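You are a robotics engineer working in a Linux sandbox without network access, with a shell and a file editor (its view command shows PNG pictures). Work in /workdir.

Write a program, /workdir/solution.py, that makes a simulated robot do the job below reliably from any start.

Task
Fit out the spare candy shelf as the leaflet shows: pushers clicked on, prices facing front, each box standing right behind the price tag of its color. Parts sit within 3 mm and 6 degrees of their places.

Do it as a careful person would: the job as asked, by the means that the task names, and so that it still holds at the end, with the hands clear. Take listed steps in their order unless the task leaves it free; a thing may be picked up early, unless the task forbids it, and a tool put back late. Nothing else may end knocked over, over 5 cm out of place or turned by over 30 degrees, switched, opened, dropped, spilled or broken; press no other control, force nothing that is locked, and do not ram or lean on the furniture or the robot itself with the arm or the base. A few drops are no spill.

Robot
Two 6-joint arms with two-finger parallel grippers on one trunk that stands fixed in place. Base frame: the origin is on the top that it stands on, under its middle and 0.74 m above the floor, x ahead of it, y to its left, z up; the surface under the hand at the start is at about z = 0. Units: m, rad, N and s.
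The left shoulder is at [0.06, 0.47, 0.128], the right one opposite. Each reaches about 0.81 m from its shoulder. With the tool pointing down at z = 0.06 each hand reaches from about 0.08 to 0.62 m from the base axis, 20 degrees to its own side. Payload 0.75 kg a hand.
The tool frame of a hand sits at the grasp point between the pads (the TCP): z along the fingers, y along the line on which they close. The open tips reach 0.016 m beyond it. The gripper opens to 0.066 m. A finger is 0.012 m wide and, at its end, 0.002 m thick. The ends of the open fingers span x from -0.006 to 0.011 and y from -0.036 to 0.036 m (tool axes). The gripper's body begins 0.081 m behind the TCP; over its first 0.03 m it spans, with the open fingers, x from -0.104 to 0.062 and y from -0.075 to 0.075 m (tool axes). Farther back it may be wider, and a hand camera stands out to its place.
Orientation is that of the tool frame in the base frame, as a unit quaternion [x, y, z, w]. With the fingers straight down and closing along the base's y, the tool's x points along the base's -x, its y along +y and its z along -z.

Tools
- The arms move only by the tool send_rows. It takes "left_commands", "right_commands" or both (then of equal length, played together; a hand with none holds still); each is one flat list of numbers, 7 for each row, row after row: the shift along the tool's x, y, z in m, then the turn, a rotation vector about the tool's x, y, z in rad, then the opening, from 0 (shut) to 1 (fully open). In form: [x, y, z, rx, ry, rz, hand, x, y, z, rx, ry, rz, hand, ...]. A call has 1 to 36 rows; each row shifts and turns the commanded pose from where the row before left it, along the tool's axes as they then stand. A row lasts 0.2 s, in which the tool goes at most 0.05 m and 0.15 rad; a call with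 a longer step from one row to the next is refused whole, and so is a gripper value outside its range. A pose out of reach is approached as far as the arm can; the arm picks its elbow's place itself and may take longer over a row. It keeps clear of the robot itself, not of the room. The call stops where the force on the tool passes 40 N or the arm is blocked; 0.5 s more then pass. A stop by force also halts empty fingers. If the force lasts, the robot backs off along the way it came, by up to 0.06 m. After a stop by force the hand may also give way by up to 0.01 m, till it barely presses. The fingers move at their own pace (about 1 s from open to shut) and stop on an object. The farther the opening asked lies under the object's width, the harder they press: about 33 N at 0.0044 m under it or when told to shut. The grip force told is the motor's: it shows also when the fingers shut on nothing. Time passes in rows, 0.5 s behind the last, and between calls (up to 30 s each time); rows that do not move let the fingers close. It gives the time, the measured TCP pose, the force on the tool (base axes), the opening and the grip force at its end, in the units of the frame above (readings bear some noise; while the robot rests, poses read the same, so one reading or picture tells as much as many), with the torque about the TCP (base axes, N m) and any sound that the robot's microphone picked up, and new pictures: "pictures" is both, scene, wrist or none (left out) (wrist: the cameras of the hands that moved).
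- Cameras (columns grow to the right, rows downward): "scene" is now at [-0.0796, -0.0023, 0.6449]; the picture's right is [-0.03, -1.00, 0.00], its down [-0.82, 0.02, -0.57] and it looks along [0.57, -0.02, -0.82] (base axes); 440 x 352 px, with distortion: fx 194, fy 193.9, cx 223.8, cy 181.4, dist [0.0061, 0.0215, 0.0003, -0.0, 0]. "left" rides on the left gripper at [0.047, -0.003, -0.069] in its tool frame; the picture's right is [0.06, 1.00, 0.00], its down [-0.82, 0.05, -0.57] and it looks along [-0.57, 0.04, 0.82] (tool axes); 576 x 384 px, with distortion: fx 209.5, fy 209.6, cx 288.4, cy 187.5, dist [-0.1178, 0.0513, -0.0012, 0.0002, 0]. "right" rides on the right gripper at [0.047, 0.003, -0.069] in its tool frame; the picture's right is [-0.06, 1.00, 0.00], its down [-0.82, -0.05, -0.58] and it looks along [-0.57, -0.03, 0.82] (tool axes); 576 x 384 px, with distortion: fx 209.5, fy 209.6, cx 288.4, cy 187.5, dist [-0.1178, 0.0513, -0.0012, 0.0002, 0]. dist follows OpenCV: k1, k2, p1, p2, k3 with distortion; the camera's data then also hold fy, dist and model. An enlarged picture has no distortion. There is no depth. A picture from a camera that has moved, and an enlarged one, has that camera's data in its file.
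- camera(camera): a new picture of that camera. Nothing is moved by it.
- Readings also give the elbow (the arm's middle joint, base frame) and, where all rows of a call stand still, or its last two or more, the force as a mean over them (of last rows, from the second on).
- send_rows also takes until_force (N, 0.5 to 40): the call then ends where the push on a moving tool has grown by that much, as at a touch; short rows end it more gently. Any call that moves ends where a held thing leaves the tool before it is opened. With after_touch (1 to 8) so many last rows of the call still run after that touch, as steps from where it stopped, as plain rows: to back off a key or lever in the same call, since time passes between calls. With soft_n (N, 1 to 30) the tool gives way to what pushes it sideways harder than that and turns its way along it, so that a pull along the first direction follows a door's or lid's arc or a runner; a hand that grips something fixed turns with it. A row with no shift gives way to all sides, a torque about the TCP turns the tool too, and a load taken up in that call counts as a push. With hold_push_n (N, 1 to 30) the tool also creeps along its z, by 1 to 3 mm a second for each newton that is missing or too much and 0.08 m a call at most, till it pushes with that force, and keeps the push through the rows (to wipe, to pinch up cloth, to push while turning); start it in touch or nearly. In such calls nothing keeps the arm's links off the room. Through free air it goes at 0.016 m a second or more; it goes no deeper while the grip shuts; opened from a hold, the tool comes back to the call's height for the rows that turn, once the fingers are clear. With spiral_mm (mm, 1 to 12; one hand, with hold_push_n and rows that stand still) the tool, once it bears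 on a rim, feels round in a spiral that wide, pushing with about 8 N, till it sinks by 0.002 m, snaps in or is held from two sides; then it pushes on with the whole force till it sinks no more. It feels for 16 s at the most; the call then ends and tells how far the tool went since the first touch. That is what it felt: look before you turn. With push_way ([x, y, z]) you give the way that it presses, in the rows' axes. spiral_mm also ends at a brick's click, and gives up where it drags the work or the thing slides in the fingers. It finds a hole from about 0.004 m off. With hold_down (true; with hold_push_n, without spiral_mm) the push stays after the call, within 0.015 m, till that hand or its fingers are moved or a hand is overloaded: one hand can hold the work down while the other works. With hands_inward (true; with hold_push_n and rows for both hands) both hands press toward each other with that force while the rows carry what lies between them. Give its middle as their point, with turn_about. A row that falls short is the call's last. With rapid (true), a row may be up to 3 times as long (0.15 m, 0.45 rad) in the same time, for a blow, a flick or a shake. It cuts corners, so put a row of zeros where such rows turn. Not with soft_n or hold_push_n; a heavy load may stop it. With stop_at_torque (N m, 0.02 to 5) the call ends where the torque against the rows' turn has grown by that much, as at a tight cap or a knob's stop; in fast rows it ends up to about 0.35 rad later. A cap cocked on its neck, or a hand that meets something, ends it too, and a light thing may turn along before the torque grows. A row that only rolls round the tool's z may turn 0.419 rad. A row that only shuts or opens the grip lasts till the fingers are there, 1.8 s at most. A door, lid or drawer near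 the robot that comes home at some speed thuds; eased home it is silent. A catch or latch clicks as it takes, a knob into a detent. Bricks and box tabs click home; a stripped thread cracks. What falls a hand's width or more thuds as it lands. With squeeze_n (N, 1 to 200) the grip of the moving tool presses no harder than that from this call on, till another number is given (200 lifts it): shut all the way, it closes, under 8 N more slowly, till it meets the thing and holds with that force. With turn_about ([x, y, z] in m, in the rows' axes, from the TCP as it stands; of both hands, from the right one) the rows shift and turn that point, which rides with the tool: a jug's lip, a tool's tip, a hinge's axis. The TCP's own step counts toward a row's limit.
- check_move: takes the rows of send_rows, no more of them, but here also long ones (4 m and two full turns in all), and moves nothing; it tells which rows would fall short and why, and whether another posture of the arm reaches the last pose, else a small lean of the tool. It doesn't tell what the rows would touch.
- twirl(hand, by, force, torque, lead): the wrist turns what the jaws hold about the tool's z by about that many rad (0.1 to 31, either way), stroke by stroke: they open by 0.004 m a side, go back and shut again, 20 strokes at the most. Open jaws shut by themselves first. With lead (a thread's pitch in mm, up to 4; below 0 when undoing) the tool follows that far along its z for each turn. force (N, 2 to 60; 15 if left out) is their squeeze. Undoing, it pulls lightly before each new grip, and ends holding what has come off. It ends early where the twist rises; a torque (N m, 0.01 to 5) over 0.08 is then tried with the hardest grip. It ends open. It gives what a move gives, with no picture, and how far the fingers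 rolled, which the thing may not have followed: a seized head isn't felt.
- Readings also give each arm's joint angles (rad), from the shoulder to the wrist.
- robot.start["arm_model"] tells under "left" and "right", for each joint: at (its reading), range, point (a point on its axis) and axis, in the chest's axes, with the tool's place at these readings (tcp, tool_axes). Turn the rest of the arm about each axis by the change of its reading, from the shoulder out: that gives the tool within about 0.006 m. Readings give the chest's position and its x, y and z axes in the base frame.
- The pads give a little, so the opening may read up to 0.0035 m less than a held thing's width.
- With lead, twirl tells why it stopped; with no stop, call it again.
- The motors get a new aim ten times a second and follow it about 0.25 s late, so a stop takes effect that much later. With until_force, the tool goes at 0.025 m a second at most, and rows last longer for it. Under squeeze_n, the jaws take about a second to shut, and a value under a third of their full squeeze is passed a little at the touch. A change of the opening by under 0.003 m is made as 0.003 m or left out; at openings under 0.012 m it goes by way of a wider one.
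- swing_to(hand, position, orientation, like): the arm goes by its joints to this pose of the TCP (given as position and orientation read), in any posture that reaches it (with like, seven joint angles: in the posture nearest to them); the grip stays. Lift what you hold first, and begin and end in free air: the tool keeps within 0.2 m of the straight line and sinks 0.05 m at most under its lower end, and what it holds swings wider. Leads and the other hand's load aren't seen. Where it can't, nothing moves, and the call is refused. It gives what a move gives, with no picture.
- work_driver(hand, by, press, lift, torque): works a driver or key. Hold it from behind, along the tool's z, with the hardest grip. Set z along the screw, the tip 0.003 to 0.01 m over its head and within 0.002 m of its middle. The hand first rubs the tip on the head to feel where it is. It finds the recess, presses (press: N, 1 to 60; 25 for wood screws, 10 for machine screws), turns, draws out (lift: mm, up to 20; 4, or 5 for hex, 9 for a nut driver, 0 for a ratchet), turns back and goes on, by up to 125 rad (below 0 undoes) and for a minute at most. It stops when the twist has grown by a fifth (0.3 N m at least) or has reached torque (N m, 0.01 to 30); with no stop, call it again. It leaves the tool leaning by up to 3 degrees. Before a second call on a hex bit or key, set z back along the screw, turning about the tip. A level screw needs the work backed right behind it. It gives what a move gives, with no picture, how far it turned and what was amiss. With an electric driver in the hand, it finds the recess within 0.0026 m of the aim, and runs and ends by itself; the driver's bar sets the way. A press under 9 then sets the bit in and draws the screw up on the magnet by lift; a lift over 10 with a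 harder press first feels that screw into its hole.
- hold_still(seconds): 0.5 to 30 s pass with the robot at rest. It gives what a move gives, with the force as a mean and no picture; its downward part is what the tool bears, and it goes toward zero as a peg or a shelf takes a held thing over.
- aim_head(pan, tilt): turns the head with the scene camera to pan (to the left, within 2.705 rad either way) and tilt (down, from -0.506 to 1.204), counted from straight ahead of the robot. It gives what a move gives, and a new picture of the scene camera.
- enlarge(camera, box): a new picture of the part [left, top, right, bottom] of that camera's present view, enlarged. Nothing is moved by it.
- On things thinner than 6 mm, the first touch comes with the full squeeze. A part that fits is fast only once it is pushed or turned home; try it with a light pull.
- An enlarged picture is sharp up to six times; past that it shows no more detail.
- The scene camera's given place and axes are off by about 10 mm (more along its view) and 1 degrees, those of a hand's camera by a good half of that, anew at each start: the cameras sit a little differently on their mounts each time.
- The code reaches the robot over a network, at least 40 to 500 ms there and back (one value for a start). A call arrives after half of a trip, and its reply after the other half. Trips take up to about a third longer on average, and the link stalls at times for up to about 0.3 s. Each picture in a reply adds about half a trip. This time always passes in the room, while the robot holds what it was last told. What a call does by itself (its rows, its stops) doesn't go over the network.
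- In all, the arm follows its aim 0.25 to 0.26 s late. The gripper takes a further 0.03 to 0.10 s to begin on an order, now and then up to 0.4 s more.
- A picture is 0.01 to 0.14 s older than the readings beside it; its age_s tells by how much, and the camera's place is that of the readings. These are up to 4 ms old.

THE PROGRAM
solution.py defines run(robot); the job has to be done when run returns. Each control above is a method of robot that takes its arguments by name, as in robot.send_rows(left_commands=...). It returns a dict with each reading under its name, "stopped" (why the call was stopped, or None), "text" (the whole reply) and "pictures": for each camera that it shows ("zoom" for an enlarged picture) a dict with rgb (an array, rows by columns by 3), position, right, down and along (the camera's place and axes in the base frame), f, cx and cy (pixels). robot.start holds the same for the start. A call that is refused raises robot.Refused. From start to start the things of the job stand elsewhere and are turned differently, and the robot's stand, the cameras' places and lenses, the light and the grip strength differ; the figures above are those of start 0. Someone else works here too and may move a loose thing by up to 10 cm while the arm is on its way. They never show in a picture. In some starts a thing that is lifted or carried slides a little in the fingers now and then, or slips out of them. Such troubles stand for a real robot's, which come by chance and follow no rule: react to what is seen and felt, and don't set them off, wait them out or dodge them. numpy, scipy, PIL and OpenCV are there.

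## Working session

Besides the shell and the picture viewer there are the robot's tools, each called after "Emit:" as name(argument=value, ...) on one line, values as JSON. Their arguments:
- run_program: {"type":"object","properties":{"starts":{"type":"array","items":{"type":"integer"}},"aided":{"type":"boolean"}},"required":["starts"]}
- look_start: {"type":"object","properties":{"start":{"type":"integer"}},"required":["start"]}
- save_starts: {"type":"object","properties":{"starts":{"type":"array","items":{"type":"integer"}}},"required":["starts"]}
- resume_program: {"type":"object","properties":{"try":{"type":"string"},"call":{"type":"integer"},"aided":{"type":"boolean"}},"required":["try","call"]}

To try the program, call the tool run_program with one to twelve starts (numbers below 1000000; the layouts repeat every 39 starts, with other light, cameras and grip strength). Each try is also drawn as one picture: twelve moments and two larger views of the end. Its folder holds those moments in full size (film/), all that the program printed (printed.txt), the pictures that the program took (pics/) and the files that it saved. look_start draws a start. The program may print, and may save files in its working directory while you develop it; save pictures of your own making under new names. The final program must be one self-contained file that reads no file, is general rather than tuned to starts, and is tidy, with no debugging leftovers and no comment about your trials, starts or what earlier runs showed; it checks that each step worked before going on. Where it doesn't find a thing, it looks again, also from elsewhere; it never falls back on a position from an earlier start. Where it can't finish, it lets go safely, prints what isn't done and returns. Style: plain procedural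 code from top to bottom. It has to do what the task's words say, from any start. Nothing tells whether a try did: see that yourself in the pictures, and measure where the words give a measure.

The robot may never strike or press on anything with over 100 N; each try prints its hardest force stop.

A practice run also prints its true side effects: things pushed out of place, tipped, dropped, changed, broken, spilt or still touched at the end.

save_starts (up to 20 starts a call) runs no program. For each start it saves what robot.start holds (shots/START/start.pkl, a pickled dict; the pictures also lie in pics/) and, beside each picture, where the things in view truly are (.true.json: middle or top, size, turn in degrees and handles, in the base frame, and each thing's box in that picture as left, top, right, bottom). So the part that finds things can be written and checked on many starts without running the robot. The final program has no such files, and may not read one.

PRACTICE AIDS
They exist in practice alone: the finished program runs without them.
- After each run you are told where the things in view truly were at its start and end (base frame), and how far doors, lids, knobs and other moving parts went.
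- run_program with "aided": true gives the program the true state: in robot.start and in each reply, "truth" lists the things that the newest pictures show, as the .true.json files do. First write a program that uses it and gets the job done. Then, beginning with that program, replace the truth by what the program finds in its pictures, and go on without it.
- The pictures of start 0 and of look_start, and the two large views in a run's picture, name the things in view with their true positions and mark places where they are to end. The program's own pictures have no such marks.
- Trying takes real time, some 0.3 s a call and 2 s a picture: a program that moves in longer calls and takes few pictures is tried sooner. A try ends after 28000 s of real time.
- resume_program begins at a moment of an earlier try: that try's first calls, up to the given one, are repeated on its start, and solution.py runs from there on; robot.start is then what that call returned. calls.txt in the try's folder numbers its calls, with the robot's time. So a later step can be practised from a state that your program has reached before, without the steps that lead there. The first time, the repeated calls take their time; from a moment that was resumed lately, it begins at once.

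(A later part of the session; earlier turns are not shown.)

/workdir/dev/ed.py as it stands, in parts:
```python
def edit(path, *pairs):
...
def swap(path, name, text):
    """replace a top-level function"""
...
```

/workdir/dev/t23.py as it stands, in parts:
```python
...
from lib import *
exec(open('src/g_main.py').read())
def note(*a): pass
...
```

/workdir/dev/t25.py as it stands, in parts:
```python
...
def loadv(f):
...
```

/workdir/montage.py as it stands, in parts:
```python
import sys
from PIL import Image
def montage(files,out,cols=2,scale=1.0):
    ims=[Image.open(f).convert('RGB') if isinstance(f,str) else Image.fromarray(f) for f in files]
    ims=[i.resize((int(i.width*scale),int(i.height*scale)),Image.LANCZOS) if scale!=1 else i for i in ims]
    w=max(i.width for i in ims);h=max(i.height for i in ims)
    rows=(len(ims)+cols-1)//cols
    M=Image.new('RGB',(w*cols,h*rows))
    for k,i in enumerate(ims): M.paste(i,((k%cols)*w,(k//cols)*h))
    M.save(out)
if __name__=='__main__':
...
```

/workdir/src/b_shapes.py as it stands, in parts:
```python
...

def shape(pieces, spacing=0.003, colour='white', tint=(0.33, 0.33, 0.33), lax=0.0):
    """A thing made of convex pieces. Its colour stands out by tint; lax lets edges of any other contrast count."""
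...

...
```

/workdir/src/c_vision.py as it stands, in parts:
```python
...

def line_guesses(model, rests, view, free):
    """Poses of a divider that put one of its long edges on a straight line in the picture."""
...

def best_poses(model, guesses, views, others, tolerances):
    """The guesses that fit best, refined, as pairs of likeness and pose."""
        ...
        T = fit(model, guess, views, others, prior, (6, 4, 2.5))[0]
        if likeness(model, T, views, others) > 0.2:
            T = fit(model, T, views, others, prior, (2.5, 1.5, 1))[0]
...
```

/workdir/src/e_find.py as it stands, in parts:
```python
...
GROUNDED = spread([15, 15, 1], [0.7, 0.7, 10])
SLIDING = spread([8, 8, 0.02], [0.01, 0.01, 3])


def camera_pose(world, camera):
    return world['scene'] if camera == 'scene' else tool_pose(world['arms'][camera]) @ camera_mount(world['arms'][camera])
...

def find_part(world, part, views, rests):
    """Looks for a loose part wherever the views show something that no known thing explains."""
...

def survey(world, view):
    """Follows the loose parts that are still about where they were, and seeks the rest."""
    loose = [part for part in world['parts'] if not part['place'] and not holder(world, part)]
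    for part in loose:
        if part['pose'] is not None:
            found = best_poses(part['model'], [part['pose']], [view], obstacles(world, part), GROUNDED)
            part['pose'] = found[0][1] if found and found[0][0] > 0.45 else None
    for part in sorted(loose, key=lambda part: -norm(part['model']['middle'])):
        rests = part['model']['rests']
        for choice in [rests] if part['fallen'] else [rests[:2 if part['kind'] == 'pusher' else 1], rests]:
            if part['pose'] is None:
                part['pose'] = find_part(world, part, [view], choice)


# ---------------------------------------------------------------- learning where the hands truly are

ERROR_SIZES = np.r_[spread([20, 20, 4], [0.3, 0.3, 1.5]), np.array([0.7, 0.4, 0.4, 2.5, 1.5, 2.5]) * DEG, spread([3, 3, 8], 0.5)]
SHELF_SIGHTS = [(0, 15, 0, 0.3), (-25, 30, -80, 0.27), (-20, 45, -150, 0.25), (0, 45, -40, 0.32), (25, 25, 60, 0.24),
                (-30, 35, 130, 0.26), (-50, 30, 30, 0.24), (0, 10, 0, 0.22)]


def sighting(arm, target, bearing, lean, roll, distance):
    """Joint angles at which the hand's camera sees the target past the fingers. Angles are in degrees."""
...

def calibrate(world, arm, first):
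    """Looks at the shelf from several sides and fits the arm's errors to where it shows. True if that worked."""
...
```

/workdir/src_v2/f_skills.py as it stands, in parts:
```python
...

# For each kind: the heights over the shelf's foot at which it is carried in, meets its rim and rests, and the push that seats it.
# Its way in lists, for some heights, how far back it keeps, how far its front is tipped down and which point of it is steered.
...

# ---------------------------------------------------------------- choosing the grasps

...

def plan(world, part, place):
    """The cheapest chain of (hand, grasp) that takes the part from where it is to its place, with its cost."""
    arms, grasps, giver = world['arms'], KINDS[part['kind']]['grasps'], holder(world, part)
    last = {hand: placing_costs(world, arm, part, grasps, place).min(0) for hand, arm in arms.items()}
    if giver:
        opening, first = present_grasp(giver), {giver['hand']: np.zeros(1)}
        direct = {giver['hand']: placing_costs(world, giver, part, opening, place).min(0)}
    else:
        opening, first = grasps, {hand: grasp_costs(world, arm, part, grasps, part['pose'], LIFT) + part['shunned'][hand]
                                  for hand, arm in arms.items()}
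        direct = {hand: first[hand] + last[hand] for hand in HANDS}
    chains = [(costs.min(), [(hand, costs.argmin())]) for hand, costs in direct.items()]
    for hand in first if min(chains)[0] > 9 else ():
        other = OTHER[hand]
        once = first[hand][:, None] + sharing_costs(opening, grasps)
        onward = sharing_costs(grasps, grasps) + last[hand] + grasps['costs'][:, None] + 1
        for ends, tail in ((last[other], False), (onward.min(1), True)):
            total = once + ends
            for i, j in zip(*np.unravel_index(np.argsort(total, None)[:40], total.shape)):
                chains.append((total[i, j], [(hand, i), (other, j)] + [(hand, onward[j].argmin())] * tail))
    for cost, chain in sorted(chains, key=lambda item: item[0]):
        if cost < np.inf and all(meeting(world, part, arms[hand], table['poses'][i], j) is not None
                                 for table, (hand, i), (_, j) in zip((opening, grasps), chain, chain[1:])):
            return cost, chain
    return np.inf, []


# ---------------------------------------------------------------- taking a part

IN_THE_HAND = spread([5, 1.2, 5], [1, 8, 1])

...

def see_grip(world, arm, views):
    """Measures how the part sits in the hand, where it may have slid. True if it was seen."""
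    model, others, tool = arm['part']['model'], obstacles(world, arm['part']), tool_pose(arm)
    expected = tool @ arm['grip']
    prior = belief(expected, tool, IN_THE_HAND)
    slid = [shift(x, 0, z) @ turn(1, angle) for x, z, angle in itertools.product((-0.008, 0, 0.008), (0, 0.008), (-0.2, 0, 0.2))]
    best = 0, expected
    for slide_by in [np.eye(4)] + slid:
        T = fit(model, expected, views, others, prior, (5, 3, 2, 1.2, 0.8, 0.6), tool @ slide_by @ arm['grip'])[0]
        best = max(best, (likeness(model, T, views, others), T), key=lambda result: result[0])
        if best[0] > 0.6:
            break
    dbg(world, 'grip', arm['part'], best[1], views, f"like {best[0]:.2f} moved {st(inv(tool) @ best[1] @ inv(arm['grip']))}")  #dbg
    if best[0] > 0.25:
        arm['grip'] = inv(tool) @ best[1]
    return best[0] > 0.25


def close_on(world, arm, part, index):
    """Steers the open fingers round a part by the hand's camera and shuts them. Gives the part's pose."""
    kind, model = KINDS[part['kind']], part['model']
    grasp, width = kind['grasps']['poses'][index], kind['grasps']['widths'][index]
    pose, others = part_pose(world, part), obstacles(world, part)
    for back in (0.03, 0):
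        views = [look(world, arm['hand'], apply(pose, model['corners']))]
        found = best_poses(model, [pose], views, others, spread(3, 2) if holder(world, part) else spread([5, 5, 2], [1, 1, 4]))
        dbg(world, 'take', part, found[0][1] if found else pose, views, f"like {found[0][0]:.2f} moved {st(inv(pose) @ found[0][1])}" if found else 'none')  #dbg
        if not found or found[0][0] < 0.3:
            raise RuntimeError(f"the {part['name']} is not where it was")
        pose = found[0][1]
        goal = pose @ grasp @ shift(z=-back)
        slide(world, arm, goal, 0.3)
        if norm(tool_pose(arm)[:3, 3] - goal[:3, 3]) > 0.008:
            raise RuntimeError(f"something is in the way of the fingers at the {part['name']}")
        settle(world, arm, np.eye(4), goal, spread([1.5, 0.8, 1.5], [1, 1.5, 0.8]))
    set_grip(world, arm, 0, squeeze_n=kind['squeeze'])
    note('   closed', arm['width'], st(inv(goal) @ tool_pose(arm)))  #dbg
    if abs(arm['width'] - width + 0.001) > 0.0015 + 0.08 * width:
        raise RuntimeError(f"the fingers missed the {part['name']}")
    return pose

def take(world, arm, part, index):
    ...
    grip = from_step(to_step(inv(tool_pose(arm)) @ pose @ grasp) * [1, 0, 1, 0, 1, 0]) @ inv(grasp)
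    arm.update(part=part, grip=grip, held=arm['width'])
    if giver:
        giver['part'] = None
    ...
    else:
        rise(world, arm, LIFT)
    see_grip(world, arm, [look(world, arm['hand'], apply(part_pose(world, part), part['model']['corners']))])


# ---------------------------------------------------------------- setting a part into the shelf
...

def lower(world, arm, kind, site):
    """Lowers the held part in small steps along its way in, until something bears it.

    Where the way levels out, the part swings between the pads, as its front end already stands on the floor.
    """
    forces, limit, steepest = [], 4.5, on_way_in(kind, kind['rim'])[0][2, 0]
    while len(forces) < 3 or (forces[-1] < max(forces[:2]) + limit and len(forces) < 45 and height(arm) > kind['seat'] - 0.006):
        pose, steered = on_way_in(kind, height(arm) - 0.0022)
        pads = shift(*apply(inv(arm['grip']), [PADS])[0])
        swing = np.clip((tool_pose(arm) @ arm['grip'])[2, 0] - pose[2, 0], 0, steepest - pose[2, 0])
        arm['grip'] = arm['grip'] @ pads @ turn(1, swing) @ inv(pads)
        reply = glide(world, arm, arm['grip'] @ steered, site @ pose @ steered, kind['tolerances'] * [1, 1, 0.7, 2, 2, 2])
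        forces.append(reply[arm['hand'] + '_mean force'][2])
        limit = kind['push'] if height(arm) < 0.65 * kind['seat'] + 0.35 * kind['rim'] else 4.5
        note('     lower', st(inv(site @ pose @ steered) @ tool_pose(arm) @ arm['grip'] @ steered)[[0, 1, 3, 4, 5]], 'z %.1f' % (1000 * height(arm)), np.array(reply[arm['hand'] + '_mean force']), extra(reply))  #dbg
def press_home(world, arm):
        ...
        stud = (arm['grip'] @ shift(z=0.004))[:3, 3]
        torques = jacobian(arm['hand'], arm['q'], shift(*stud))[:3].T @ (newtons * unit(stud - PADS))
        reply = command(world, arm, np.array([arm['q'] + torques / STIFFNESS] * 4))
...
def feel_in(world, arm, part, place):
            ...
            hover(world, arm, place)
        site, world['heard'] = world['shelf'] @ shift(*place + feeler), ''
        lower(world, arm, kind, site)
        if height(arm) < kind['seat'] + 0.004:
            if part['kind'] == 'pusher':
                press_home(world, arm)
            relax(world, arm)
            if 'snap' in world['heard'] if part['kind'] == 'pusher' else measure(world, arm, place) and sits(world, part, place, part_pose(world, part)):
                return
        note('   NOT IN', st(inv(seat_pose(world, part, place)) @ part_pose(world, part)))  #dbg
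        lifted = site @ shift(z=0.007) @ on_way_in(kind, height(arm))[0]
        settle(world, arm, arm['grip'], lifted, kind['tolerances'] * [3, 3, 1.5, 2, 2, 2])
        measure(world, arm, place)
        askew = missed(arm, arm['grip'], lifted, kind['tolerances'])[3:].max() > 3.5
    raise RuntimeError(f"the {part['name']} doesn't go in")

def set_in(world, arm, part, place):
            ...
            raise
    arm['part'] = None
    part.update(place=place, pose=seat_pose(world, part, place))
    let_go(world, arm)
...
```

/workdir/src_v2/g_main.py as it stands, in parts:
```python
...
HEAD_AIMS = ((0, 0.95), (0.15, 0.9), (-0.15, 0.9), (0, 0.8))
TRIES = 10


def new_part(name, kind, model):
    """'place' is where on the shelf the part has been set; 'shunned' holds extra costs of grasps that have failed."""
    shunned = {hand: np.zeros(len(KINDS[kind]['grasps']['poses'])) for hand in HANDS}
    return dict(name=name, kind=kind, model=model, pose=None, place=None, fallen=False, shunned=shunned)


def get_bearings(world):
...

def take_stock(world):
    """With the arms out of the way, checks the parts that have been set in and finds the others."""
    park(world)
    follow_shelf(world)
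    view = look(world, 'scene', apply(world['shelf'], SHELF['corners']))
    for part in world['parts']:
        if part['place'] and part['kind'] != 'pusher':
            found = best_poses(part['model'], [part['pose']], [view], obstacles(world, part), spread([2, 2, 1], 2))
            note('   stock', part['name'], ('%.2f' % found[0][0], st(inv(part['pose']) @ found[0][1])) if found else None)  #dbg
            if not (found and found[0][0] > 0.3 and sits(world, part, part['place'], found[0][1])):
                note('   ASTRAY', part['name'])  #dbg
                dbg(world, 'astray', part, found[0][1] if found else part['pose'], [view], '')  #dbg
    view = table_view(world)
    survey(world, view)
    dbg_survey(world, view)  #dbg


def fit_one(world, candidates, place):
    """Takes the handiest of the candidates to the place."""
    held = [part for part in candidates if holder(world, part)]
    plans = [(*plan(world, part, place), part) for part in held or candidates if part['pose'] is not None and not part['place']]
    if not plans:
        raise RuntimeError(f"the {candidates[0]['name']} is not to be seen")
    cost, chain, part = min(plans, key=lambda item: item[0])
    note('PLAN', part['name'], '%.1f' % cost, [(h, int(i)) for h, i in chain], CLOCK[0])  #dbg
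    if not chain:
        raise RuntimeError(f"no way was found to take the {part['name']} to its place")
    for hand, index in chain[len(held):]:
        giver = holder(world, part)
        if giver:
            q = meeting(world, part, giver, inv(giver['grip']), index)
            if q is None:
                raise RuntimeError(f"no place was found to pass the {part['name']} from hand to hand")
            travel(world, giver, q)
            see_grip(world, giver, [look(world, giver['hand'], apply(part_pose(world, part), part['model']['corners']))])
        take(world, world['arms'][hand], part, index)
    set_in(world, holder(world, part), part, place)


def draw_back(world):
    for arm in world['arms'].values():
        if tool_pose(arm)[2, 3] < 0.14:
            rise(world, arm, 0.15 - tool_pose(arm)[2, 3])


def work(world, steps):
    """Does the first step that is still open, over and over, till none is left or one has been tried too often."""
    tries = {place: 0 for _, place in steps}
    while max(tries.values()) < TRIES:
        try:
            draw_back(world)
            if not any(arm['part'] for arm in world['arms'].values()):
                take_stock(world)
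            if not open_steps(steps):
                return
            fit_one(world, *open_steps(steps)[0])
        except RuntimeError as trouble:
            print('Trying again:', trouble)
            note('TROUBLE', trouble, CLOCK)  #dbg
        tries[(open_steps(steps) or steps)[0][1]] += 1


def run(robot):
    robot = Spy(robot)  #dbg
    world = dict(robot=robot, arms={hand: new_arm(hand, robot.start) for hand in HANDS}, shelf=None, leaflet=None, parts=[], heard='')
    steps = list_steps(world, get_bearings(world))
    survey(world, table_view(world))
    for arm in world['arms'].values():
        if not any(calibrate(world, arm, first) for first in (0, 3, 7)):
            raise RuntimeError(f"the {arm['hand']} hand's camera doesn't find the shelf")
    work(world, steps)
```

```bash
cd /workdir; cat > /tmp/e2.py <<'E'
exec(open('dev/ed.py').read())
swap('src/c_vision.py','line_guesses','''
def line_guesses(view, free, heights, rolls):
    """Poses of a divider whose top edge lies on a straight line in the picture, with its ends at two of these heights."""
    lines = cv2.createLineSegmentDetector().detect(blurred(view, 1)[..., 2].astype(np.uint8))[0]
    guesses = []
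    for ends in [] if lines is None else lines.reshape(-1, 2, 2):
        for pair in itertools.product(heights, heights) if free[tuple(ends.mean(0)[::-1].astype(int))] else []:
            a, b = at_height(view, ends, np.array(pair)[:, None])
            length = norm(b - a)
            if 0.08 < length < 0.215:
                line = shift(*(a + b) / 2) @ turn(2, np.arctan2(*(b - a)[1::-1])) @ turn(1, np.arcsin((a - b)[2] / length))
                guesses += [line @ turn(0, roll) @ shift(x * (0.096 - length / 2), 0, -0.058) for roll in rolls for x in (-1, 0, 1)]
    return guesses
''')
edit('src/b_shapes.py',('''def shape(pieces,''','''def leaning_poses(model):
    """The ways in which a thing may lie flat or across others, its middle over the origin."""
    tilts = [np.eye(4)] + [turn(axis, angle * DEG) for axis in (0, 1) for angle in (-40, -20, 20, 40)]
    poses = [tilt @ rest for rest in model['rests'] for tilt in tilts]
    return [shift(*-apply(T, [model['middle']])[0, :2], -apply(T, model['corners'])[:, 2].min()) @ T for T in poses]


def shape(pieces,'''))
f='src/e_find.py'
swap(f,'find_part','''
def unexplained(world, part, view):
    """The pixels in reach that show neither the leaflet nor another part."""
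    free = within_reach(view) & ~outline_mask(LEAFLET, world['leaflet'], view, 2)
    for other in world['parts']:
        if other is not part and other['pose'] is not None:
            free &= ~outline_mask(other['model'], other['pose'], view, 2)
    return free


def changes(part, view):
    """The pixels of the head's view that have changed since it last showed the part; all of them, if it never did."""
    if part['backdrop'] is None:
        return np.ones(view['rgb'].shape[:2], bool)
    change = np.log((blurred(view, 1) + 20) / (part['backdrop'] + np.float32(20)))
    return norm(change - np.median(change[::5, ::5], (0, 1)), axis=2) > 0.17


def has_room(model, T, others):
    points = apply(T, model['points'])
    return min(plane_distance(others, points).min(), points[:, 2].min() + 0.003) > -0.003


def find_part(world, part, view):
    """Looks in the head's view for a part that stands beside the shelf as it was laid out. Gives its pose or None."""
    model, others = part['model'], obstacles(world, part)
    free = unexplained(world, part, view) & ~outline_mask(SHELF, world['shelf'], view, 2)
    if model is DIVIDER:
        guesses = line_guesses(view, free, [TRAY_FLOOR + 0.058], [0])
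    else:
        guesses = blob_guesses(model, model['rests'][:2 if model is PUSHER else 1], view, blobs(model, view, free, 6), others)
    for score, T in best_poses(model, guesses, [view], others, GROUNDED):
        if score > 0.52 and has_room(model, T, others):
            return T if model is PUSHER or T[0, 0] > 0 else T @ turn(2, np.pi)
    return None


def note_found(part, T):
    part.update(pose=T, unread=part['kind'] == 'tag' or (part['kind'] == 'box' and part['fallen']))


def read_print(world, part, view):
    """Tells by its print which side of a tag or box is the front and, if it has fallen, which is the top."""
    model, arm = part['model'], holder(world, part)
    middle = shift(*model['middle'])
    purer_below = -1 if model is BOXES['green'] else 1
    for flip in (middle @ FLIPS @ inv(middle))[:4 if part['fallen'] else 2]:
        bands = print_bands(model, part_pose(world, part) @ flip, view, obstacles(world, part)) if part['unread'] else None
        if bands is not None and bands[1] < PLAIN and (not part['fallen'] or (bands[0] - bands[2]) * purer_below > 0.05):
            note('   read', part['name'], bands * 100, np.diag(flip))  #dbg
            part.update(pose=part['pose'] @ flip, unread=False)
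            if arm:
                arm['grip'] = arm['grip'] @ flip
''')
swap(f,'survey','''
def survey(world, view):
    """Follows the loose parts that are still about where they were, and looks for the rest."""
    loose = [part for part in world['parts'] if not part['place']]
    backdrop = blurred(view, 1).astype(np.uint8)
    for part in loose:
        if part['pose'] is not None and changes(part, view)[outline_mask(part['model'], part['pose'], view, 2)].mean() > 0.05:
            found = best_poses(part['model'], [part['pose']], [view], obstacles(world, part), GROUNDED)
            part['pose'] = found[0][1] if found and found[0][0] > 0.5 and not part['fallen'] else None
    for part in sorted(loose, key=lambda part: -part['model']['size']) * 2:
        if part['pose'] is None and not part['fallen']:
            note_found(part, find_part(world, part, view))
    for part in loose:
        if part['pose'] is not None:
            part['backdrop'] = backdrop
            read_print(world, part, view)
''')
edit(f,("SLIDING = spread([8, 8, 0.02], [0.01, 0.01, 3])\n","SLIDING = spread([8, 8, 0.02], [0.01, 0.01, 3])\nFLIPS = np.array([np.eye(4), turn(2, np.pi), turn(0, np.pi), turn(1, np.pi)])\nPLAIN = 0.82\n"))
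swap(f,'calibrate','''
def sight_shelf(world, arm, wide):
    """Where the hand's camera sees the shelf, and the weights of that measure; None if it doesn't."""
    shelf, others = world['shelf'], obstacles(world)[len(SHELF['planes']):]
    view = enlarged(world, arm['hand'], [60, 0, 516, 280] if wide else [110, 0, 466, 200])
    guesses = search(SHELF, shelf @ turn(2, np.arange(-8, 9, 2) * DEG), view, np.log(blurred(view, 1)[..., 0] + 20), others,
                     0.06 if wide else 0.03, 0.004, 3)
    shifts = [(-8, 0), (8, 0)] + [(0, LANES[0]), (0, LANES[2])] * wide
    guesses += [T @ shift(x * MM, y * MM) for T in guesses[:1] for x, y in shifts] + [shelf]
    fits = [fit(SHELF, T, [view], others, belief(T, T, spread(20, 5)), (10, 8, 6, 4, 3, 2)) for T in guesses]
    T = max(fits, key=lambda result: result[1] - 2 * norm(result[0][:3, 3] - shelf[:3, 3]))[0]
    T, share, information = fit(SHELF, T, [view], others, belief(T, T, spread(20, 5)), (2, 1.5, 1, 0.6))
    note('   sight %.2f' % share, st(inv(shelf) @ T))  #dbg
    if share < 0.5 or norm(T[:3, 3] - shelf[:3, 3]) > (0.07 if wide else 0.035):
        return None
    return inv(view['T']) @ T, np.linalg.cholesky(inv(inv(information) + np.diag(spread(0.1, 0.04) ** 2))).T


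def sights_misfit(errors, arm, shelf, sights):
    trial = dict(arm, errors=errors)
    return np.concatenate([weight @ to_step(inv(tool_pose(trial, q) @ camera_mount(trial) @ seen) @ shelf)
                           for q, seen, weight in sights] + [errors / ERROR_SIZES])


def calibrate(world, arm, first):
    """Looks at the shelf from several sides and fits the arm's errors to where it shows. True if that worked."""
    follow_shelf(world)
    sights, tried = [], 0
    arm['errors'] = np.r_[world['arms'][OTHER[arm['hand']]]['errors'][:2], np.zeros(16)]
    for sight in SIGHTS[first:] + SIGHTS[:first]:
        q = sighting(world, arm, world['shelf'][:3, 3], *sight)
        if q is not None and tried - len(sights) < 3:
            travel(world, arm, q)
            seen, tried = sight_shelf(world, arm, not sights), tried + 1
            if seen:
                more = sights + [(arm['q'], *seen)]
                result = least_squares(sights_misfit, arm['errors'], x_scale=ERROR_SIZES, method='lm', args=(arm, world['shelf'], more))
                if np.sqrt(np.mean(result.fun ** 2)) < 2.8:
                    sights, arm['errors'] = more, result.x
    travel(world, arm, PARKED)
    note('calibrated', len(sights), tried, np.sqrt(np.mean(sights_misfit(arm['errors'], arm, world['shelf'], sights) ** 2)), arm['errors'][:3] * 1000, CLOCK[0])  #dbg
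    return len(sights) >= max(4, tried - 2)


# ---------------------------------------------------------------- seeking a part that is lost

def look_down(world, spot, radius):
    """A view of a spot from the nearer hand that can get over it, each time from another side; None if neither can."""
    for arm in sorted(world['arms'].values(), key=lambda arm: norm(SHOULDER[arm['hand']] - spot)):
        for bearing, lean, roll in world['chance'].uniform([-60, 0, -120], [40, 45, 120], (30, 3)):
            q = sighting(world, arm, spot, bearing, lean, roll, 0.17 + 0.8 * radius)
            if q is not None:
                set_grip(world, arm, OPENING)
                travel(world, arm, q)
                return look(world, arm['hand'], spot[None], radius)
    return None


def find_fallen(world, part, view, head):
    """The pose of a part, however it lies, that both a hand's view and the head's bear out; or None."""
    model, others = part['model'], obstacles(world, part)
    new = cv2.dilate(changes(part, head).astype(np.float32), np.ones((13, 13)))
    if model is DIVIDER:
        poses = line_guesses(view, within_reach(view), (0.005, 0.022, 0.042, 0.062), np.arange(-90, 91, 30) * DEG)
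        poses = [T for T in poses if sample(new, pixels(head, apply(T, model['points'][::12]))[None]).mean() > 0.6]
        guesses = search(model, poses, view, np.log(blurred(view, 1)[..., 2] + 20), others, 0.003, 0.003, 40) if poses else []
    else:
        guesses = blob_guesses(model, leaning_poses(model), view, blobs(model, view, unexplained(world, part, view), 2), others)
    results = []
    for score, T in best_poses(model, guesses, [view], others, spread(25, 20))[:12]:
        if has_room(model, T, others):
            results.append((score + best_poses(model, [T], [head], others, spread(1, 0.4), 0)[0][0] / 2, T))
    dbg(world, 'seek', part, ranked(results)[0][1] if results else np.eye(4), [view], str([(round(s, 2), st(T)) for s, T in ranked(results)[:3]]))  #dbg
    return next((T for score, T in ranked(results) if score > 0.65), None)


def seek(world, part, head):
    """Looks for a part with the hands' cameras: where the head sees something new, then on and beside the shelf."""
    model, free = part['model'], unexplained(world, part, head) & changes(part, head)
    news = peaks(cv2.GaussianBlur(free * 1.0, (0, 0), 30), 70, 0.01, 3) if model is DIVIDER else blobs(model, head, free, 2)
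    spots = [(at_height(head, uv, 0.02), model['size'] / 2 + 0.025) for uv in news]
    for spot, radius in spots + [(spot, 0.14) for spot in apply(world['shelf'], np.outer((0, 0.28, -0.28), Y))]:
        note('SEEK', part['name'], spot * 1000)  #dbg
        view = look_down(world, spot, radius)
        T = find_fallen(world, part, view, head) if view else None
        if T is not None:
            part.update(fallen=part['fallen'] or T[2, 2] < 0.95, backdrop=blurred(head, 1).astype(np.uint8))
            note_found(part, T)
            read_print(world, part, view)
            return
''')
swap(f,'sighting','''
def sighting(world, arm, target, bearing, lean, roll, distance):
    """Joint angles at which the hand's camera sees the target past the fingers, or None. Angles are in degrees."""
    way = target - SHOULDER[arm['hand']]
    mirror = SIDE[arm['hand']] * DEG
    R = turn(2, np.arctan2(way[1], way[0]) + bearing * mirror) @ turn(1, -lean * DEG) @ DOWN @ turn(2, roll * mirror)
    q = joints_for(arm, shift(*target) @ R @ shift(*-apply(arm['mount'], [CLEAR_RAY * distance])[0]))
    return q if joint_room(q) > 0 and clearance(world, arm, q[None], False)[0] > 0.03 else None
''')
edit(f,("SHELF_SIGHTS = [(0, 15, 0, 0.3), (-25, 30, -80, 0.27), (-20, 45, -150, 0.25), (0, 45, -40, 0.32), (25, 25, 60, 0.24),\n                (","SIGHTS = [(0, 15, 0, 0.3), (-25, 30, -80, 0.27), (-20, 45, -150, 0.25), (0, 45, -40, 0.32), (25, 25, 60, 0.24),\n          ("))
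edit('src/c_vision.py',("def best_poses(model, guesses, views, others, tolerances):","def best_poses(model, guesses, views, others, tolerances, least=0.2):"),("others) > 0.2:","others) >= least:"))

f='src/f_skills.py'
s=open(f).read()
a=s.index('# For each kind:');b=s.index('# ---------------------------------------------------------------- choosing')
open(f,'w').write(s[:a]+'''# For each kind, as heights over the shelf's foot: where it is carried in, meets its rim, is let go, rests, and how low it may be led.
# Its way in lists, for some heights, how far back it keeps, how far its front is tipped down and which point of it is steered.
# 'push' is the force that tells that it has come down; 'play' is how freely it can move once it is in its place.
KINDS = {
    'divider': dict(grasps=DIVIDER_GRASPS, turns=(0, np.pi), squeeze=200, push=4.5,
                    entry=0.088, rim=0.037, release=0.02, seat=0.005, lowest=0.019,
                    way=[(20, 1.7, 9, 0), (31, 0.8, 9, 0), (33.5, 0.6, 9, -96)],
                    tolerances=spread([0.6, 0.3, 1], [0.8, 0.8, 0.35]), play=spread([0.1, 0.1, 1], [0.05, 1, 0.05])),
    'pusher': dict(grasps=PUSHER_GRASPS, turns=(0,), squeeze=200, push=4.5,
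                   entry=0.074, rim=0.016, release=0.009, seat=0.009, lowest=0.003, way=[(9, 0, 0, 0)],
                   tolerances=spread([0.3, 0.3, 1], [0.7, 0.7, 0.8])),
    'tag': dict(grasps=TAG_GRASPS, turns=(0,), squeeze=200, push=6,
                entry=0.05, rim=0.02, release=0.008, seat=0.008, lowest=0.002, way=[(8, 0, 0, 0)],
                tolerances=spread([0.3, 0.35, 1], [0.7, 1.0, 0.5]), play=spread([0.1, 0.3, 2], [1, 1, 0.1])),
    'box': dict(grasps=BOX_GRASPS, turns=(0, np.pi), squeeze=9, push=3.5,
                entry=0.072, rim=0.0218, release=0.005, seat=0.005, lowest=0.0057, way=[(12, 0, 0, 0), (20, 2, 0, 0)],
                tolerances=spread([0.5, 0.5, 1.2], [0.8, 0.8, 0.8]), play=spread([3, 3, 0.02], [0.02, 0.02, 3])),
}


'''+s[b:])
swap(f,'plan','''
def plan(world, part, place):
    """The cheapest chain of (hand, grasp) that takes the part from where it is to its place, with its cost."""
    arms, grasps, giver = world['arms'], KINDS[part['kind']]['grasps'], holder(world, part)
    last = {hand: placing_costs(world, arm, part, grasps, place).min(0) for hand, arm in arms.items()}
    if giver:
        opening, first = present_grasp(giver), {giver['hand']: np.zeros(1)}
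        direct = {giver['hand']: placing_costs(world, giver, part, opening, place).min(0) + 8 * giver['attempts']}
    else:
        opening, first = grasps, {hand: grasp_costs(world, arm, part, grasps, part['pose'], LIFT) + part['shunned'][hand]
                                  for hand, arm in arms.items()}
        direct = {hand: first[hand] + last[hand] for hand in HANDS}
    chains = [(costs.min(), [(hand, costs.argmin())]) for hand, costs in direct.items()]
    if min(chains)[0] > 9:
        passing = sharing_costs(grasps, grasps) + grasps['costs'][:, None] + 1
        rest, tails = last, {hand: [[(hand, j)] for j in range(len(passing))] for hand in HANDS}
        for _ in range(3):
            for hand in first:
                total = first[hand][:, None] + sharing_costs(opening, grasps) + rest[OTHER[hand]] + part['shunned'][OTHER[hand]]
                chains += [(total[i, j], [(hand, i)] + tails[OTHER[hand]][j])
                           for i, j in zip(*np.unravel_index(np.argsort(total, None)[:40], total.shape))]
            onward = {hand: passing + rest[OTHER[hand]] for hand in HANDS}
            rest = {hand: onward[hand].min(1) for hand in HANDS}
            tails = {hand: [[(hand, j)] + tails[OTHER[hand]][k] for j, k in enumerate(onward[hand].argmin(1))] for hand in HANDS}
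    for cost, chain in sorted(chains, key=lambda item: item[0]):
        if cost < np.inf and all(meeting(world, part, arms[hand], table['poses'][i], j) is not None
                                 for table, (hand, i), (_, j) in zip((opening, grasps, grasps), chain, chain[1:])):
            return cost, chain
    return np.inf, []
''')
swap(f,'see_grip','''
def see_grip(world, arm, views):
    """Measures how the part sits in the hand, where it may have slid. True if it was seen."""
    model, others, tool = arm['part']['model'], obstacles(world, arm['part']), tool_pose(arm) @ shift(*PADS)
    expected = part_pose(world, arm['part'])
    longest = np.ptp(model['corners'], axis=0).argmax()
    starts = [expected @ shift(*np.eye(3)[longest] * far * MM) for far in (0, -6, 6, -12, 12)]
    starts += [tool @ shift(x, 0, z) @ turn(1, angle) @ inv(tool) @ expected
               for angle, x, z in itertools.product((0, -0.12, 0.12, -0.3, 0.3), (0, -0.008, 0.008), (0, 0.008))]
    results = []
    for start in starts:
        T = fit(model, start, views, others, belief(start, tool, IN_THE_HAND), (5, 3, 2, 1.2, 0.8, 0.6))[0]
        slid = norm(apply(T, model['corners']) - apply(expected, model['corners']), axis=1).mean()
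        results = ranked(results + [(likeness(model, T, views, others) - 2 * slid, T)])
        if len(results) >= (5 if model is DIVIDER else 1) and results[0][0] > 0.55:
            break
    dbg(world, 'grip', arm['part'], results[0][1], views, f"like {results[0][0]:.2f} moved {st(inv(tool_pose(arm)) @ results[0][1] @ inv(arm['grip']))}")  #dbg
    if results[0][0] > 0.25:
        arm['grip'] = inv(tool_pose(arm)) @ results[0][1]
    return results[0][0] > 0.25


def held_views(world, arm):
    corners = apply(part_pose(world, arm['part']), arm['part']['model']['corners'])
    return [look(world, camera, corners) for camera in (arm['hand'], 'scene')]


def show(world, arm):
    """Holds a part's faces up to the head in turn, until its print has been read."""
    part, poses = arm['part'], MEETINGS @ shift(*-arm['part']['model']['middle'])
    for side in (1, -1, 1, -1):
        q = joints_for(arm, poses @ inv(arm['grip']))
        facing = side * (unit(MEETINGS[:, :3, 3] - world['scene'][:3, 3]) * poses[:, :3, 0]).sum(1)
        costs = awkwardness(q) - 2 * facing + world['chance'].random(len(q))
        q = q[np.argsort(costs)[:30]]
        q = q[(joint_room(q) > 0.05) & (clearance(world, arm, q, False) > 0.03)]
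        if len(q):
            travel(world, arm, q[0])
            views = held_views(world, arm)
            for view in views if see_grip(world, arm, views) else []:
                read_print(world, part, view)
        if not part['unread']:
            return
    raise RuntimeError(f"the print of the {part['name']} can't be made out")


def put_down(world, arm):
    """Lays the held part down where it was taken from or in front of the shelf, as it will lie firmly if the hand can."""
    part, grasp = arm['part'], present_grasp(arm)
    poses = [shift(*spot, TRAY_FLOOR + 0.002) @ turn(2, angle) @ rest for rest in part['model']['rests'][::-1] + leaning_poses(part['model'])
             for spot in (part['origin'], (0.14, 0.1), (0.14, -0.1)) for angle in np.arange(0, 360, 30) * DEG]
    others = obstacles(world, part)
    for T in poses:
        if plane_distance(others, apply(T, part['model']['points'])).min() > 0.01 and grasp_costs(world, arm, part, grasp, T, LIFT)[0] < np.inf:
            travel(world, arm, joints_for(arm, shift(z=LIFT) @ T @ inv(arm['grip'])))
            slide(world, arm, T @ inv(arm['grip']), 0.3)
            let_go(world, arm)
            part.update(pose=None, fallen=True)
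            return
    raise RuntimeError(f"there is no room to put the {part['name']} down")
''')
edit(f,("IN_THE_HAND = spread([5, 1.2, 5], [1, 8, 1])","IN_THE_HAND = spread([3, 1.2, 3], [1, 6, 1])"),
("""        if not found or found[0][0] < 0.3:
            raise RuntimeError(f"the {part['name']} is not where it was")""","""        if not found or found[0][0] < (0.28 if holder(world, part) else 0.4):
            raise RuntimeError(f"the {part['name']} is not where it was")"""),
("""    set_grip(world, arm, 0, squeeze_n=kind['squeeze'])
""","""    by_edges = width > 10 * np.ptp(model['corners'], axis=0).min()
    if by_edges:
        glide(world, arm, np.eye(4), goal @ shift(z=0.003), spread(1, 1))
    set_grip(world, arm, 0, squeeze_n=15 if by_edges else kind['squeeze'])
"""),
("""    arm.update(part=part, grip=grip, held=arm['width'])
""","""    arm.update(part=part, grip=grip, held=arm['width'], attempts=0)
"""),
("""    else:
        rise(world, arm, LIFT)
    see_grip(world, arm, [look(world, arm['hand'], apply(part_pose(world, part), part['model']['corners']))])
""","""    else:
        part['origin'] = apply(pose, [part['model']['middle']])[0, :2]
        rise(world, arm, LIFT)
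"""),
("newtons * unit(stud - PADS))","newtons * unit(stud - PADS - 0.012 * arm['grip'][:3, 2]))"),
)
swap(f,'lower','''
def lower(world, arm, kind, site):
    """Lowers the held part in small steps along its way in, until it is down or something bears it."""
    forces, heights = [], []
    while len(heights) < 45 and height(arm) > kind['lowest']:
        pose, steered = on_way_in(kind, max(height(arm) - 0.0022, kind['lowest'] - 0.0007))
        reply = glide(world, arm, arm['grip'] @ steered, site @ pose @ steered, kind['tolerances'] * [1, 1, 0.7, 2, 2, 2])
        forces.append(reply[arm['hand'] + '_mean force'][2])
        heights.append(height(arm))
        note('     lower', st(inv(site @ pose @ steered) @ tool_pose(arm) @ arm['grip'] @ steered)[[0, 1, 3, 4, 5]], 'z %.1f' % (1000 * height(arm)), np.array(reply[arm['hand'] + '_mean force']), extra(reply))  #dbg
        limit = kind['push'] if heights[-1] < kind['release'] + 0.004 else 4.5
        if forces[-1] > max(forces[:2]) + limit or (len(heights) > 8 and heights[-9] - heights[-1] < 0.0008):
            return
''')
swap(f,'sits','''
def is_down(world, arm, place, slack):
    """Is the held part where it can be let go, with all of its lower corners down?"""
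    kind, corners = KINDS[arm['part']['kind']], arm['part']['model']['corners']
    miss = inv(world['shelf'] @ shift(*place) @ on_way_in(kind, kind['release'])[0]) @ part_pose(world, arm['part'])
    return norm(miss[:2, 3]) < slack and norm(to_step(miss)[3:]) < 3.5 * DEG and apply(miss, corners[corners[:, 2] == 0])[:, 2].max() < 0.0027


def check_place(world, part, views, slack, guesses=()):
    """Counts a part as loose again unless the views show it at its place, a tag with its price to the front."""
    model, seat, others = part['model'], part['pose'], obstacles(world, part)
    middle = shift(*model['middle'])
    score, T = best_poses(model, [seat, *guesses], views, others, KINDS[part['kind']]['play'], 0)[0]
    miss = to_step(inv(seat @ middle) @ T @ middle)
    dbg(world, 'done' if guesses else 'stock', part, T, views if guesses else [], f"like {score:.2f} off {st(from_step(miss))}")  #dbg
    bands = print_bands(model, T, views[0], others) if views and part['kind'] == 'tag' else None
    if score < 0.3:
        part.update(place=None, pose=None, fallen=True)
    elif norm(miss[:3]) > slack or norm(miss[3:]) > 5.5 * DEG:
        part.update(place=None, pose=T)
    elif bands is not None and bands[1] > PLAIN + 0.03:
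        part.update(place=None, pose=T, unread=True)
    if not part['place']: note('   ASTRAY', part['name'])  #dbg
''')
edit(f,("""        site, world['heard'] = world['shelf'] @ shift(*place + feeler), ''
""","""        site = world['shelf'] @ shift(*place + feeler)
"""),
("""        if height(arm) < kind['seat'] + 0.004:
            if part['kind'] == 'pusher':
                press_home(world, arm)
            relax(world, arm)
            if 'snap' in world['heard'] if part['kind'] == 'pusher' else measure(world, arm, place) and sits(world, part, place, part_pose(world, part)):
                return
""","""        if part['kind'] == 'pusher':
            if height(arm) < kind['release'] + 0.004:
                press_home(world, arm)
                relax(world, arm)
            if 'snap' in world['heard']:
                return
        elif height(arm) < kind['release'] + 0.004:
            relax(world, arm)
            if measure(world, arm, place) and is_down(world, arm, place, 0.0013 if part['kind'] == 'box' and count < 3 else 0.0024):
                return
"""))
s=open(f).read()
open(f,'w').write(s[:s.index("    arm['part'] = None\n    part.update(place=place")]+'''    released, arm['part'] = part_pose(world, part), None
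    part.update(place=place, pose=seat_pose(world, part, place), fallen=False)
    let_go(world, arm)
    rise(world, arm, 0.04)
    if part['kind'] != 'pusher':
        follow_shelf(world)
        check_place(world, part, shelf_views(world, apply(part['pose'], model['corners'])), 0.0026, [released])
''')
edit(f,("""    kind, model = KINDS[part['kind']], part['model']
    arm['grip'] = arm['grip'] @ turn(2""","""    kind, model = KINDS[part['kind']], part['model']
    arm['attempts'] += 1
    arm['grip'] = arm['grip'] @ turn(2"""))

f='src/g_main.py'
swap(f,'new_part','''
def new_part(name, kind, model):
    """'place' is where on the shelf the part has been set; 'shunned' holds extra costs of grasps that have failed."""
    shunned = {hand: np.zeros(len(KINDS[kind]['grasps']['poses'])) for hand in HANDS}
    return dict(name=name, kind=kind, model=model, pose=None, place=None, fallen=False, unread=False, backdrop=None, shunned=shunned)
''')
swap(f,'take_stock','''
def take_stock(world):
    """With the arms out of the way, checks the parts that have been set in and finds the others."""
    park(world)
    follow_shelf(world)
    view = look(world, 'scene', apply(world['shelf'], SHELF['corners']), 0.03)
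    for part in world['parts']:
        if part['place'] and part['kind'] != 'pusher':
            check_place(world, part, [view], 0.0035)
    view = table_view(world)
    survey(world, view)
    dbg_survey(world, view)  #dbg
    for part in world['parts']:
        if part['pose'] is None:
            seek(world, part, view)
''')
swap(f,'fit_one','''
def fit_one(world, candidates, place):
    """Takes one of the candidates to the place: one that is in a hand or has fallen, else the handiest."""
    loose = [part for part in candidates if part['pose'] is not None and not part['place']]
    if not loose:
        raise RuntimeError(f"the {candidates[0]['name']} is not to be seen")
    held = [part for part in loose if holder(world, part)]
    in_the_way = [part for part in loose if part['fallen'] or norm(part['pose'][:3, 3] - seat_pose(world, part, place)[:3, 3]) < 0.03]
    cost, chain, part = min([(*plan(world, part, place), part) for part in held or in_the_way or loose], key=lambda item: item[0])
    note('PLAN', part['name'], '%.1f' % cost, [(h, int(i)) for h, i in chain], CLOCK[0])  #dbg
    if not chain:
        if held:
            put_down(world, holder(world, part))
        part.update(pose=None, backdrop=None)
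        raise RuntimeError(f"no way was found to take the {part['name']} to its place")
    for hand, index in chain[len(held):]:
        giver = holder(world, part)
        if giver and part['unread']:
            break
        if giver:
            q = meeting(world, part, giver, inv(giver['grip']), index)
            if q is None:
                raise RuntimeError(f"no place was found to pass the {part['name']} from hand to hand")
            travel(world, giver, q)
            see_grip(world, giver, held_views(world, giver))
        take(world, world['arms'][hand], part, index)
    if part['unread']:
        show(world, holder(world, part))
    else:
        set_in(world, holder(world, part), part, place)
''')
swap(f,'work','''
def work(world, steps):
    """Does the first step that is still open, over and over, till none is left or one has been tried too often."""
    tries = {place: 0 for _, place in steps}
    while max(tries.values()) < TRIES:
        try:
            draw_back(world)
            if not any(arm['part'] for arm in world['arms'].values()):
                take_stock(world)
            if not open_steps(steps):
                return
            fit_one(world, *open_steps(steps)[0])
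        except world['troubles'] as trouble:
            print('Trying again:', trouble)
            note('TROUBLE', trouble, CLOCK, '' if isinstance(trouble, RuntimeError) else __import__('traceback').format_exc())  #dbg
        tries[(open_steps(steps) or steps[::-1])[0][1]] += 1


def clear_hands(world):
    """Puts down what the hands still hold and takes them out of the way."""
    for _ in range(3):
        try:
            draw_back(world)
            for arm in world['arms'].values():
                if arm['part']:
                    put_down(world, arm)
            park(world)
            return
        except world['troubles'] as trouble:
            print('The hands are not clear yet:', trouble)
''')
swap(f,'run','''
def run(robot):
    robot = Spy(robot)  #dbg
    world = dict(robot=robot, arms={hand: new_arm(hand, robot.start) for hand in HANDS}, shelf=None, leaflet=None, parts=[],
                 heard='', chance=np.random.default_rng(0), troubles=(RuntimeError, ValueError, robot.Refused))
    steps = []
    try:
        steps = list_steps(world, get_bearings(world))
        survey(world, table_view(world))
        for arm in world['arms'].values():
            if not any(calibrate(world, arm, first) for first in (0, 3, 7)):
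                raise RuntimeError(f"the {arm['hand']} hand's camera doesn't find the shelf")
        work(world, steps)
    except world['troubles'] as trouble:
        print('Giving up:', trouble)
        note('TROUBLE', __import__('traceback').format_exc())  #dbg
    clear_hands(world)
    undone = [candidates[0]['name'] for candidates, _ in open_steps(steps)] if steps else ['everything']
    print('Not done: ' + ', '.join(undone) if undone else 'The shelf is fitted out.')
''')
edit(f,("TRIES = 10","TRIES = 9"))
E
python3 /tmp/e2.py && python3 build.py final && python3 build.py && cat > dev/t27.py <<'E'
from t25 import *
import t23,lib
out=[]
lib.note=lambda *a:None
lib.dbg=lambda w,tag,p,T,v,text:out.append(text)
for run in sorted(glob.glob('runs/015_*'))[int(sys.argv[1])::2]:
    o=[]
    for f in sorted(glob.glob(run+'/*_done.pkl')):
        d=loadv(f)
        if d['kind']=='pusher':continue
        m=d['model'];k=KINDS[d['kind']];p=(inv(d['shelf'])@d['T'])[:3,3]
        x={'divider':0,'tag':HOLDER_X,'box':BOX_X}[d['kind']];y=min(GUIDES if x==0 else LANES,key=lambda y:abs(y-p[1]*1000))
        seat=d['shelf']@shift(x*MM,y*MM,k['seat']);mid=shift(*m['middle'])
        r=[]
        for vs in (d['views'],d['views'][:1]):
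            s,T=best_poses(m,[seat],vs,d['others'],k['play'],0)[0];e=st(inv(seat@mid)@T@mid);r.append('%.2f %.1f %.0f'%(s,norm(e[:3]),norm(e[3:])))
        o.append(d['kind'][0]+' '+'/'.join(r))
    print(run[-2:],' | '.join(o))
E
export OMP_NUM_THREADS=1 OPENBLAS_NUM_THREADS=1; (python3 dev/t27.py 0 & python3 dev/t27.py 1; wait)
```

```text
1742 lines
1809 lines
44 d 0.74 0.2 0/0.66 0.2 0 | d 0.79 0.3 0/0.70 0.6 0 | t 0.87 0.7 1/0.89 0.5 1 | t 0.83 1.0 1/0.89 0.6 0 | t 0.68 0.3 4/0.86 2.2 1 | b 0.78 1.4 1/0.88 1.3 1 | b 0.60 0.6 2/0.67 0.6 2 | b 0.71 1.1 1/0.64 1.1 1
48 d 0.74 0.3 0/0.79 0.1 0 | d 0.77 0.2 0/0.84 0.3 0
51 d 0.72 0.1 0/0.76 0.3 0 | d 0.77 0.1 0/0.79 0.2 0 | t 0.82 1.1 0/0.00 0.0 0 | t 0.89 0.2 1/0.77 0.5 0 | t 0.80 0.6 1/0.78 0.5 1 | b 0.85 2.5 1/0.88 2.5 1 | b 0.62 2.6 0/0.59 2.8 0 | b 0.62 1.1 0/0.72 1.2 0
67 
73 d 0.72 0.4 0/0.87 0.5 0 | d 0.75 0.3 0/0.81 0.5 0
31 d 0.81 0.3 0/0.87 0.2 0 | d 0.74 0.3 0/0.70 0.2 0 | t 0.81 0.5 0/0.86 0.4 0 | t 0.50 1.4 1/0.89 3.4 1 | t 0.88 0.8 2/0.86 1.4 0 | b 0.75 1.1 2/0.87 1.2 1 | b 0.67 1.3 0/0.74 1.1 0 | b 0.52 0.2 0/0.70 0.2 0
45 d 0.77 0.2 0/0.86 0.3 0 | d 0.69 0.3 0/0.53 0.0 0
50 d 0.75 0.5 0/0.84 1.6 1 | d 0.72 0.3 0/0.65 0.2 1 | t 0.87 0.6 1/0.76 0.4 0 | t 0.92 0.2 1/0.87 0.7 0 | t 0.71 1.0 0/0.80 0.9 0 | b 0.70 0.9 0/0.81 0.8 0 | b 0.70 2.0 1/0.72 2.2 1 | b 0.68 1.2 0/0.70 1.3 0
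60 d 0.70 0.3 0/0.70 0.2 0 | d 0.72 0.1 0/0.71 0.4 0
71 d 0.75 0.2 0/0.00 0.0 0 | d 0.80 0.3 0/0.87 1.0 0
```

```bash
cd /workdir; sed -i 's/play=spread(\[0.1, 0.3, 2\], \[1, 1, 0.1\])/play=spread([0.3, 0.3, 0.7], [1, 3, 0.2])/' src/f_skills.py; cat > dev/t28.py <<'E'
from t25 import *
import t23,lib
out=[]
lib.note=lambda *a:None
lib.dbg=lambda w,tag,p,T,v,text:out.append(text)
rng=np.random.default_rng(1)
for run in sorted(glob.glob('runs/015_*'))[int(sys.argv[1])::2]:
    o=[];t0=time.time()
    fs=[f for f in sorted(glob.glob(run+'/*_grip.pkl'))[:14]]
    for f in fs:
        d=loadv(f)
        if d['kind']!='divider' or len(d['views'])<2:continue
        lib.obstacles=lambda *a:d['others']
        part=new_part('d','divider',DIVIDER);arms={h:dict(a,part=part if a['holds'] else None) for h,a in d['arms'].items()}
        arm=[a for a in arms.values() if a['part']][0];g=inv(tool_pose(arm))@d['T'];r=[]
        for dx in (0,-8,8):
            arm['grip']=g@shift(dx*MM);see_grip(dict(arms=arms),arm,d['views']);r.append('%.1f'%st(inv(g)@arm['grip'])[0])
        o.append(out[-1][5:9]+':'+','.join(r))
    print(run[-2:],' | '.join(o[:8]),'%.0fs'%(time.time()-t0))
E
export OMP_NUM_THREADS=1 OPENBLAS_NUM_THREADS=1; (python3 dev/t28.py 0 & python3 dev/t28.py 1; wait)
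```

```text
44 0.57:0.0,0.0,0.0 | 0.53:2.8,2.8,2.8 | 0.51:0.9,0.8,0.8 | 0.62:-0.0,-0.1,-0.0 | 0.61:0.1,0.4,0.1 | 0.67:1.6,2.1,-0.1 | 0.75:-0.1,0.3,0.2 | 0.79:0.0,-0.0,0.1 11s
48 0.65:0.0,0.0,0.0 | 0.61:-0.0,-0.0,0.0 | 0.64:-0.0,-0.0,-0.1 | 0.63:0.0,0.0,0.1 | 0.59:-0.1,-0.1,-0.1 | 0.71:-0.0,-0.0,0.0 3s
51 0.69:0.2,0.2,0.2 | 0.62:-0.0,-0.0,-0.0 | 0.64:-0.0,-0.0,0.0 | 0.73:0.0,-1.9,-2.0 | 0.62:-0.9,-0.0,-0.0 | 0.68:-0.0,-0.0,-0.0 | 0.70:0.0,0.0,0.0 | 0.69:-0.0,-0.0,-0.0 6s
67  0s
73 0.72:-0.1,-0.1,-0.1 | 0.62:0.0,-0.0,-0.0 | 0.56:0.0,-0.0,-0.0 | 0.68:-0.0,-0.0,-0.0 | 0.64:0.1,0.1,0.0 | 0.57:0.3,0.3,0.3 | 0.64:0.1,0.1,0.0 3s
31 0.56:0.0,0.0,0.0 | 0.57:0.0,0.0,0.2 | 0.69:0.0,-0.0,-0.0 | 0.56:12.6,-0.0,14.2 | 0.52:-0.0,-0.0,-0.0 | 0.65:0.1,0.2,0.1 8s
45 0.54:0.5,0.5,0.5 | 0.59:-0.0,1.0,1.0 | 0.63:0.1,0.1,0.2 | 0.62:-0.0,-0.0,-0.0 | 0.62:0.0,0.0,0.0 | 0.68:0.0,0.1,0.0 5s
50 0.56:-0.0,-0.0,0.0 | 0.58:0.1,0.1,0.2 | 0.64:-0.0,-0.0,-0.0 | 0.56:-0.0,0.0,-0.0 | 0.47:-0.3,-0.3,-0.3 | 0.61:-0.1,-0.0,-0.1 6s
60 0.50:-0.0,-0.0,-0.1 | 0.54:-0.0,0.1,0.1 | 0.53:0.0,0.0,0.0 | 0.62:-0.0,-0.1,-0.1 | 0.51:0.7,-0.0,0.7 | 0.53:0.1,-0.0,0.1 | 0.60:0.0,0.0,0.0 17s
71 0.71:0.0,0.0,0.0 | 0.71:0.0,0.2,0.0 | 0.58:0.4,0.4,0.5 | 0.67:0.3,0.2,0.1 | 0.56:-10.0,-10.0,0.4 | 0.55:-10.3,-10.3,-1.5 | 0.51:-11.5,-11.5,0.2 | 0.54:-11.3,-11.3,1.0 11s
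```

```bash
cd /workdir; f=$(grep "_grip divider" runs/015_start31/log.txt | sed -n 6p | awk '{print $1}'); g=$(grep "_grip divider" runs/015_start44/log.txt | sed -n 3p | awk '{print $1}'); h=$(grep "_grip divider" runs/015_start60/log.txt | sed -n 3p | awk '{print $1}'); rm m1.png; python3 montage.py m1.png 1 0.9 runs/015_start31/$f.jpg runs/015_start44/$g.jpg runs/015_start60/$h.jpg
```

```text
(no output)
```

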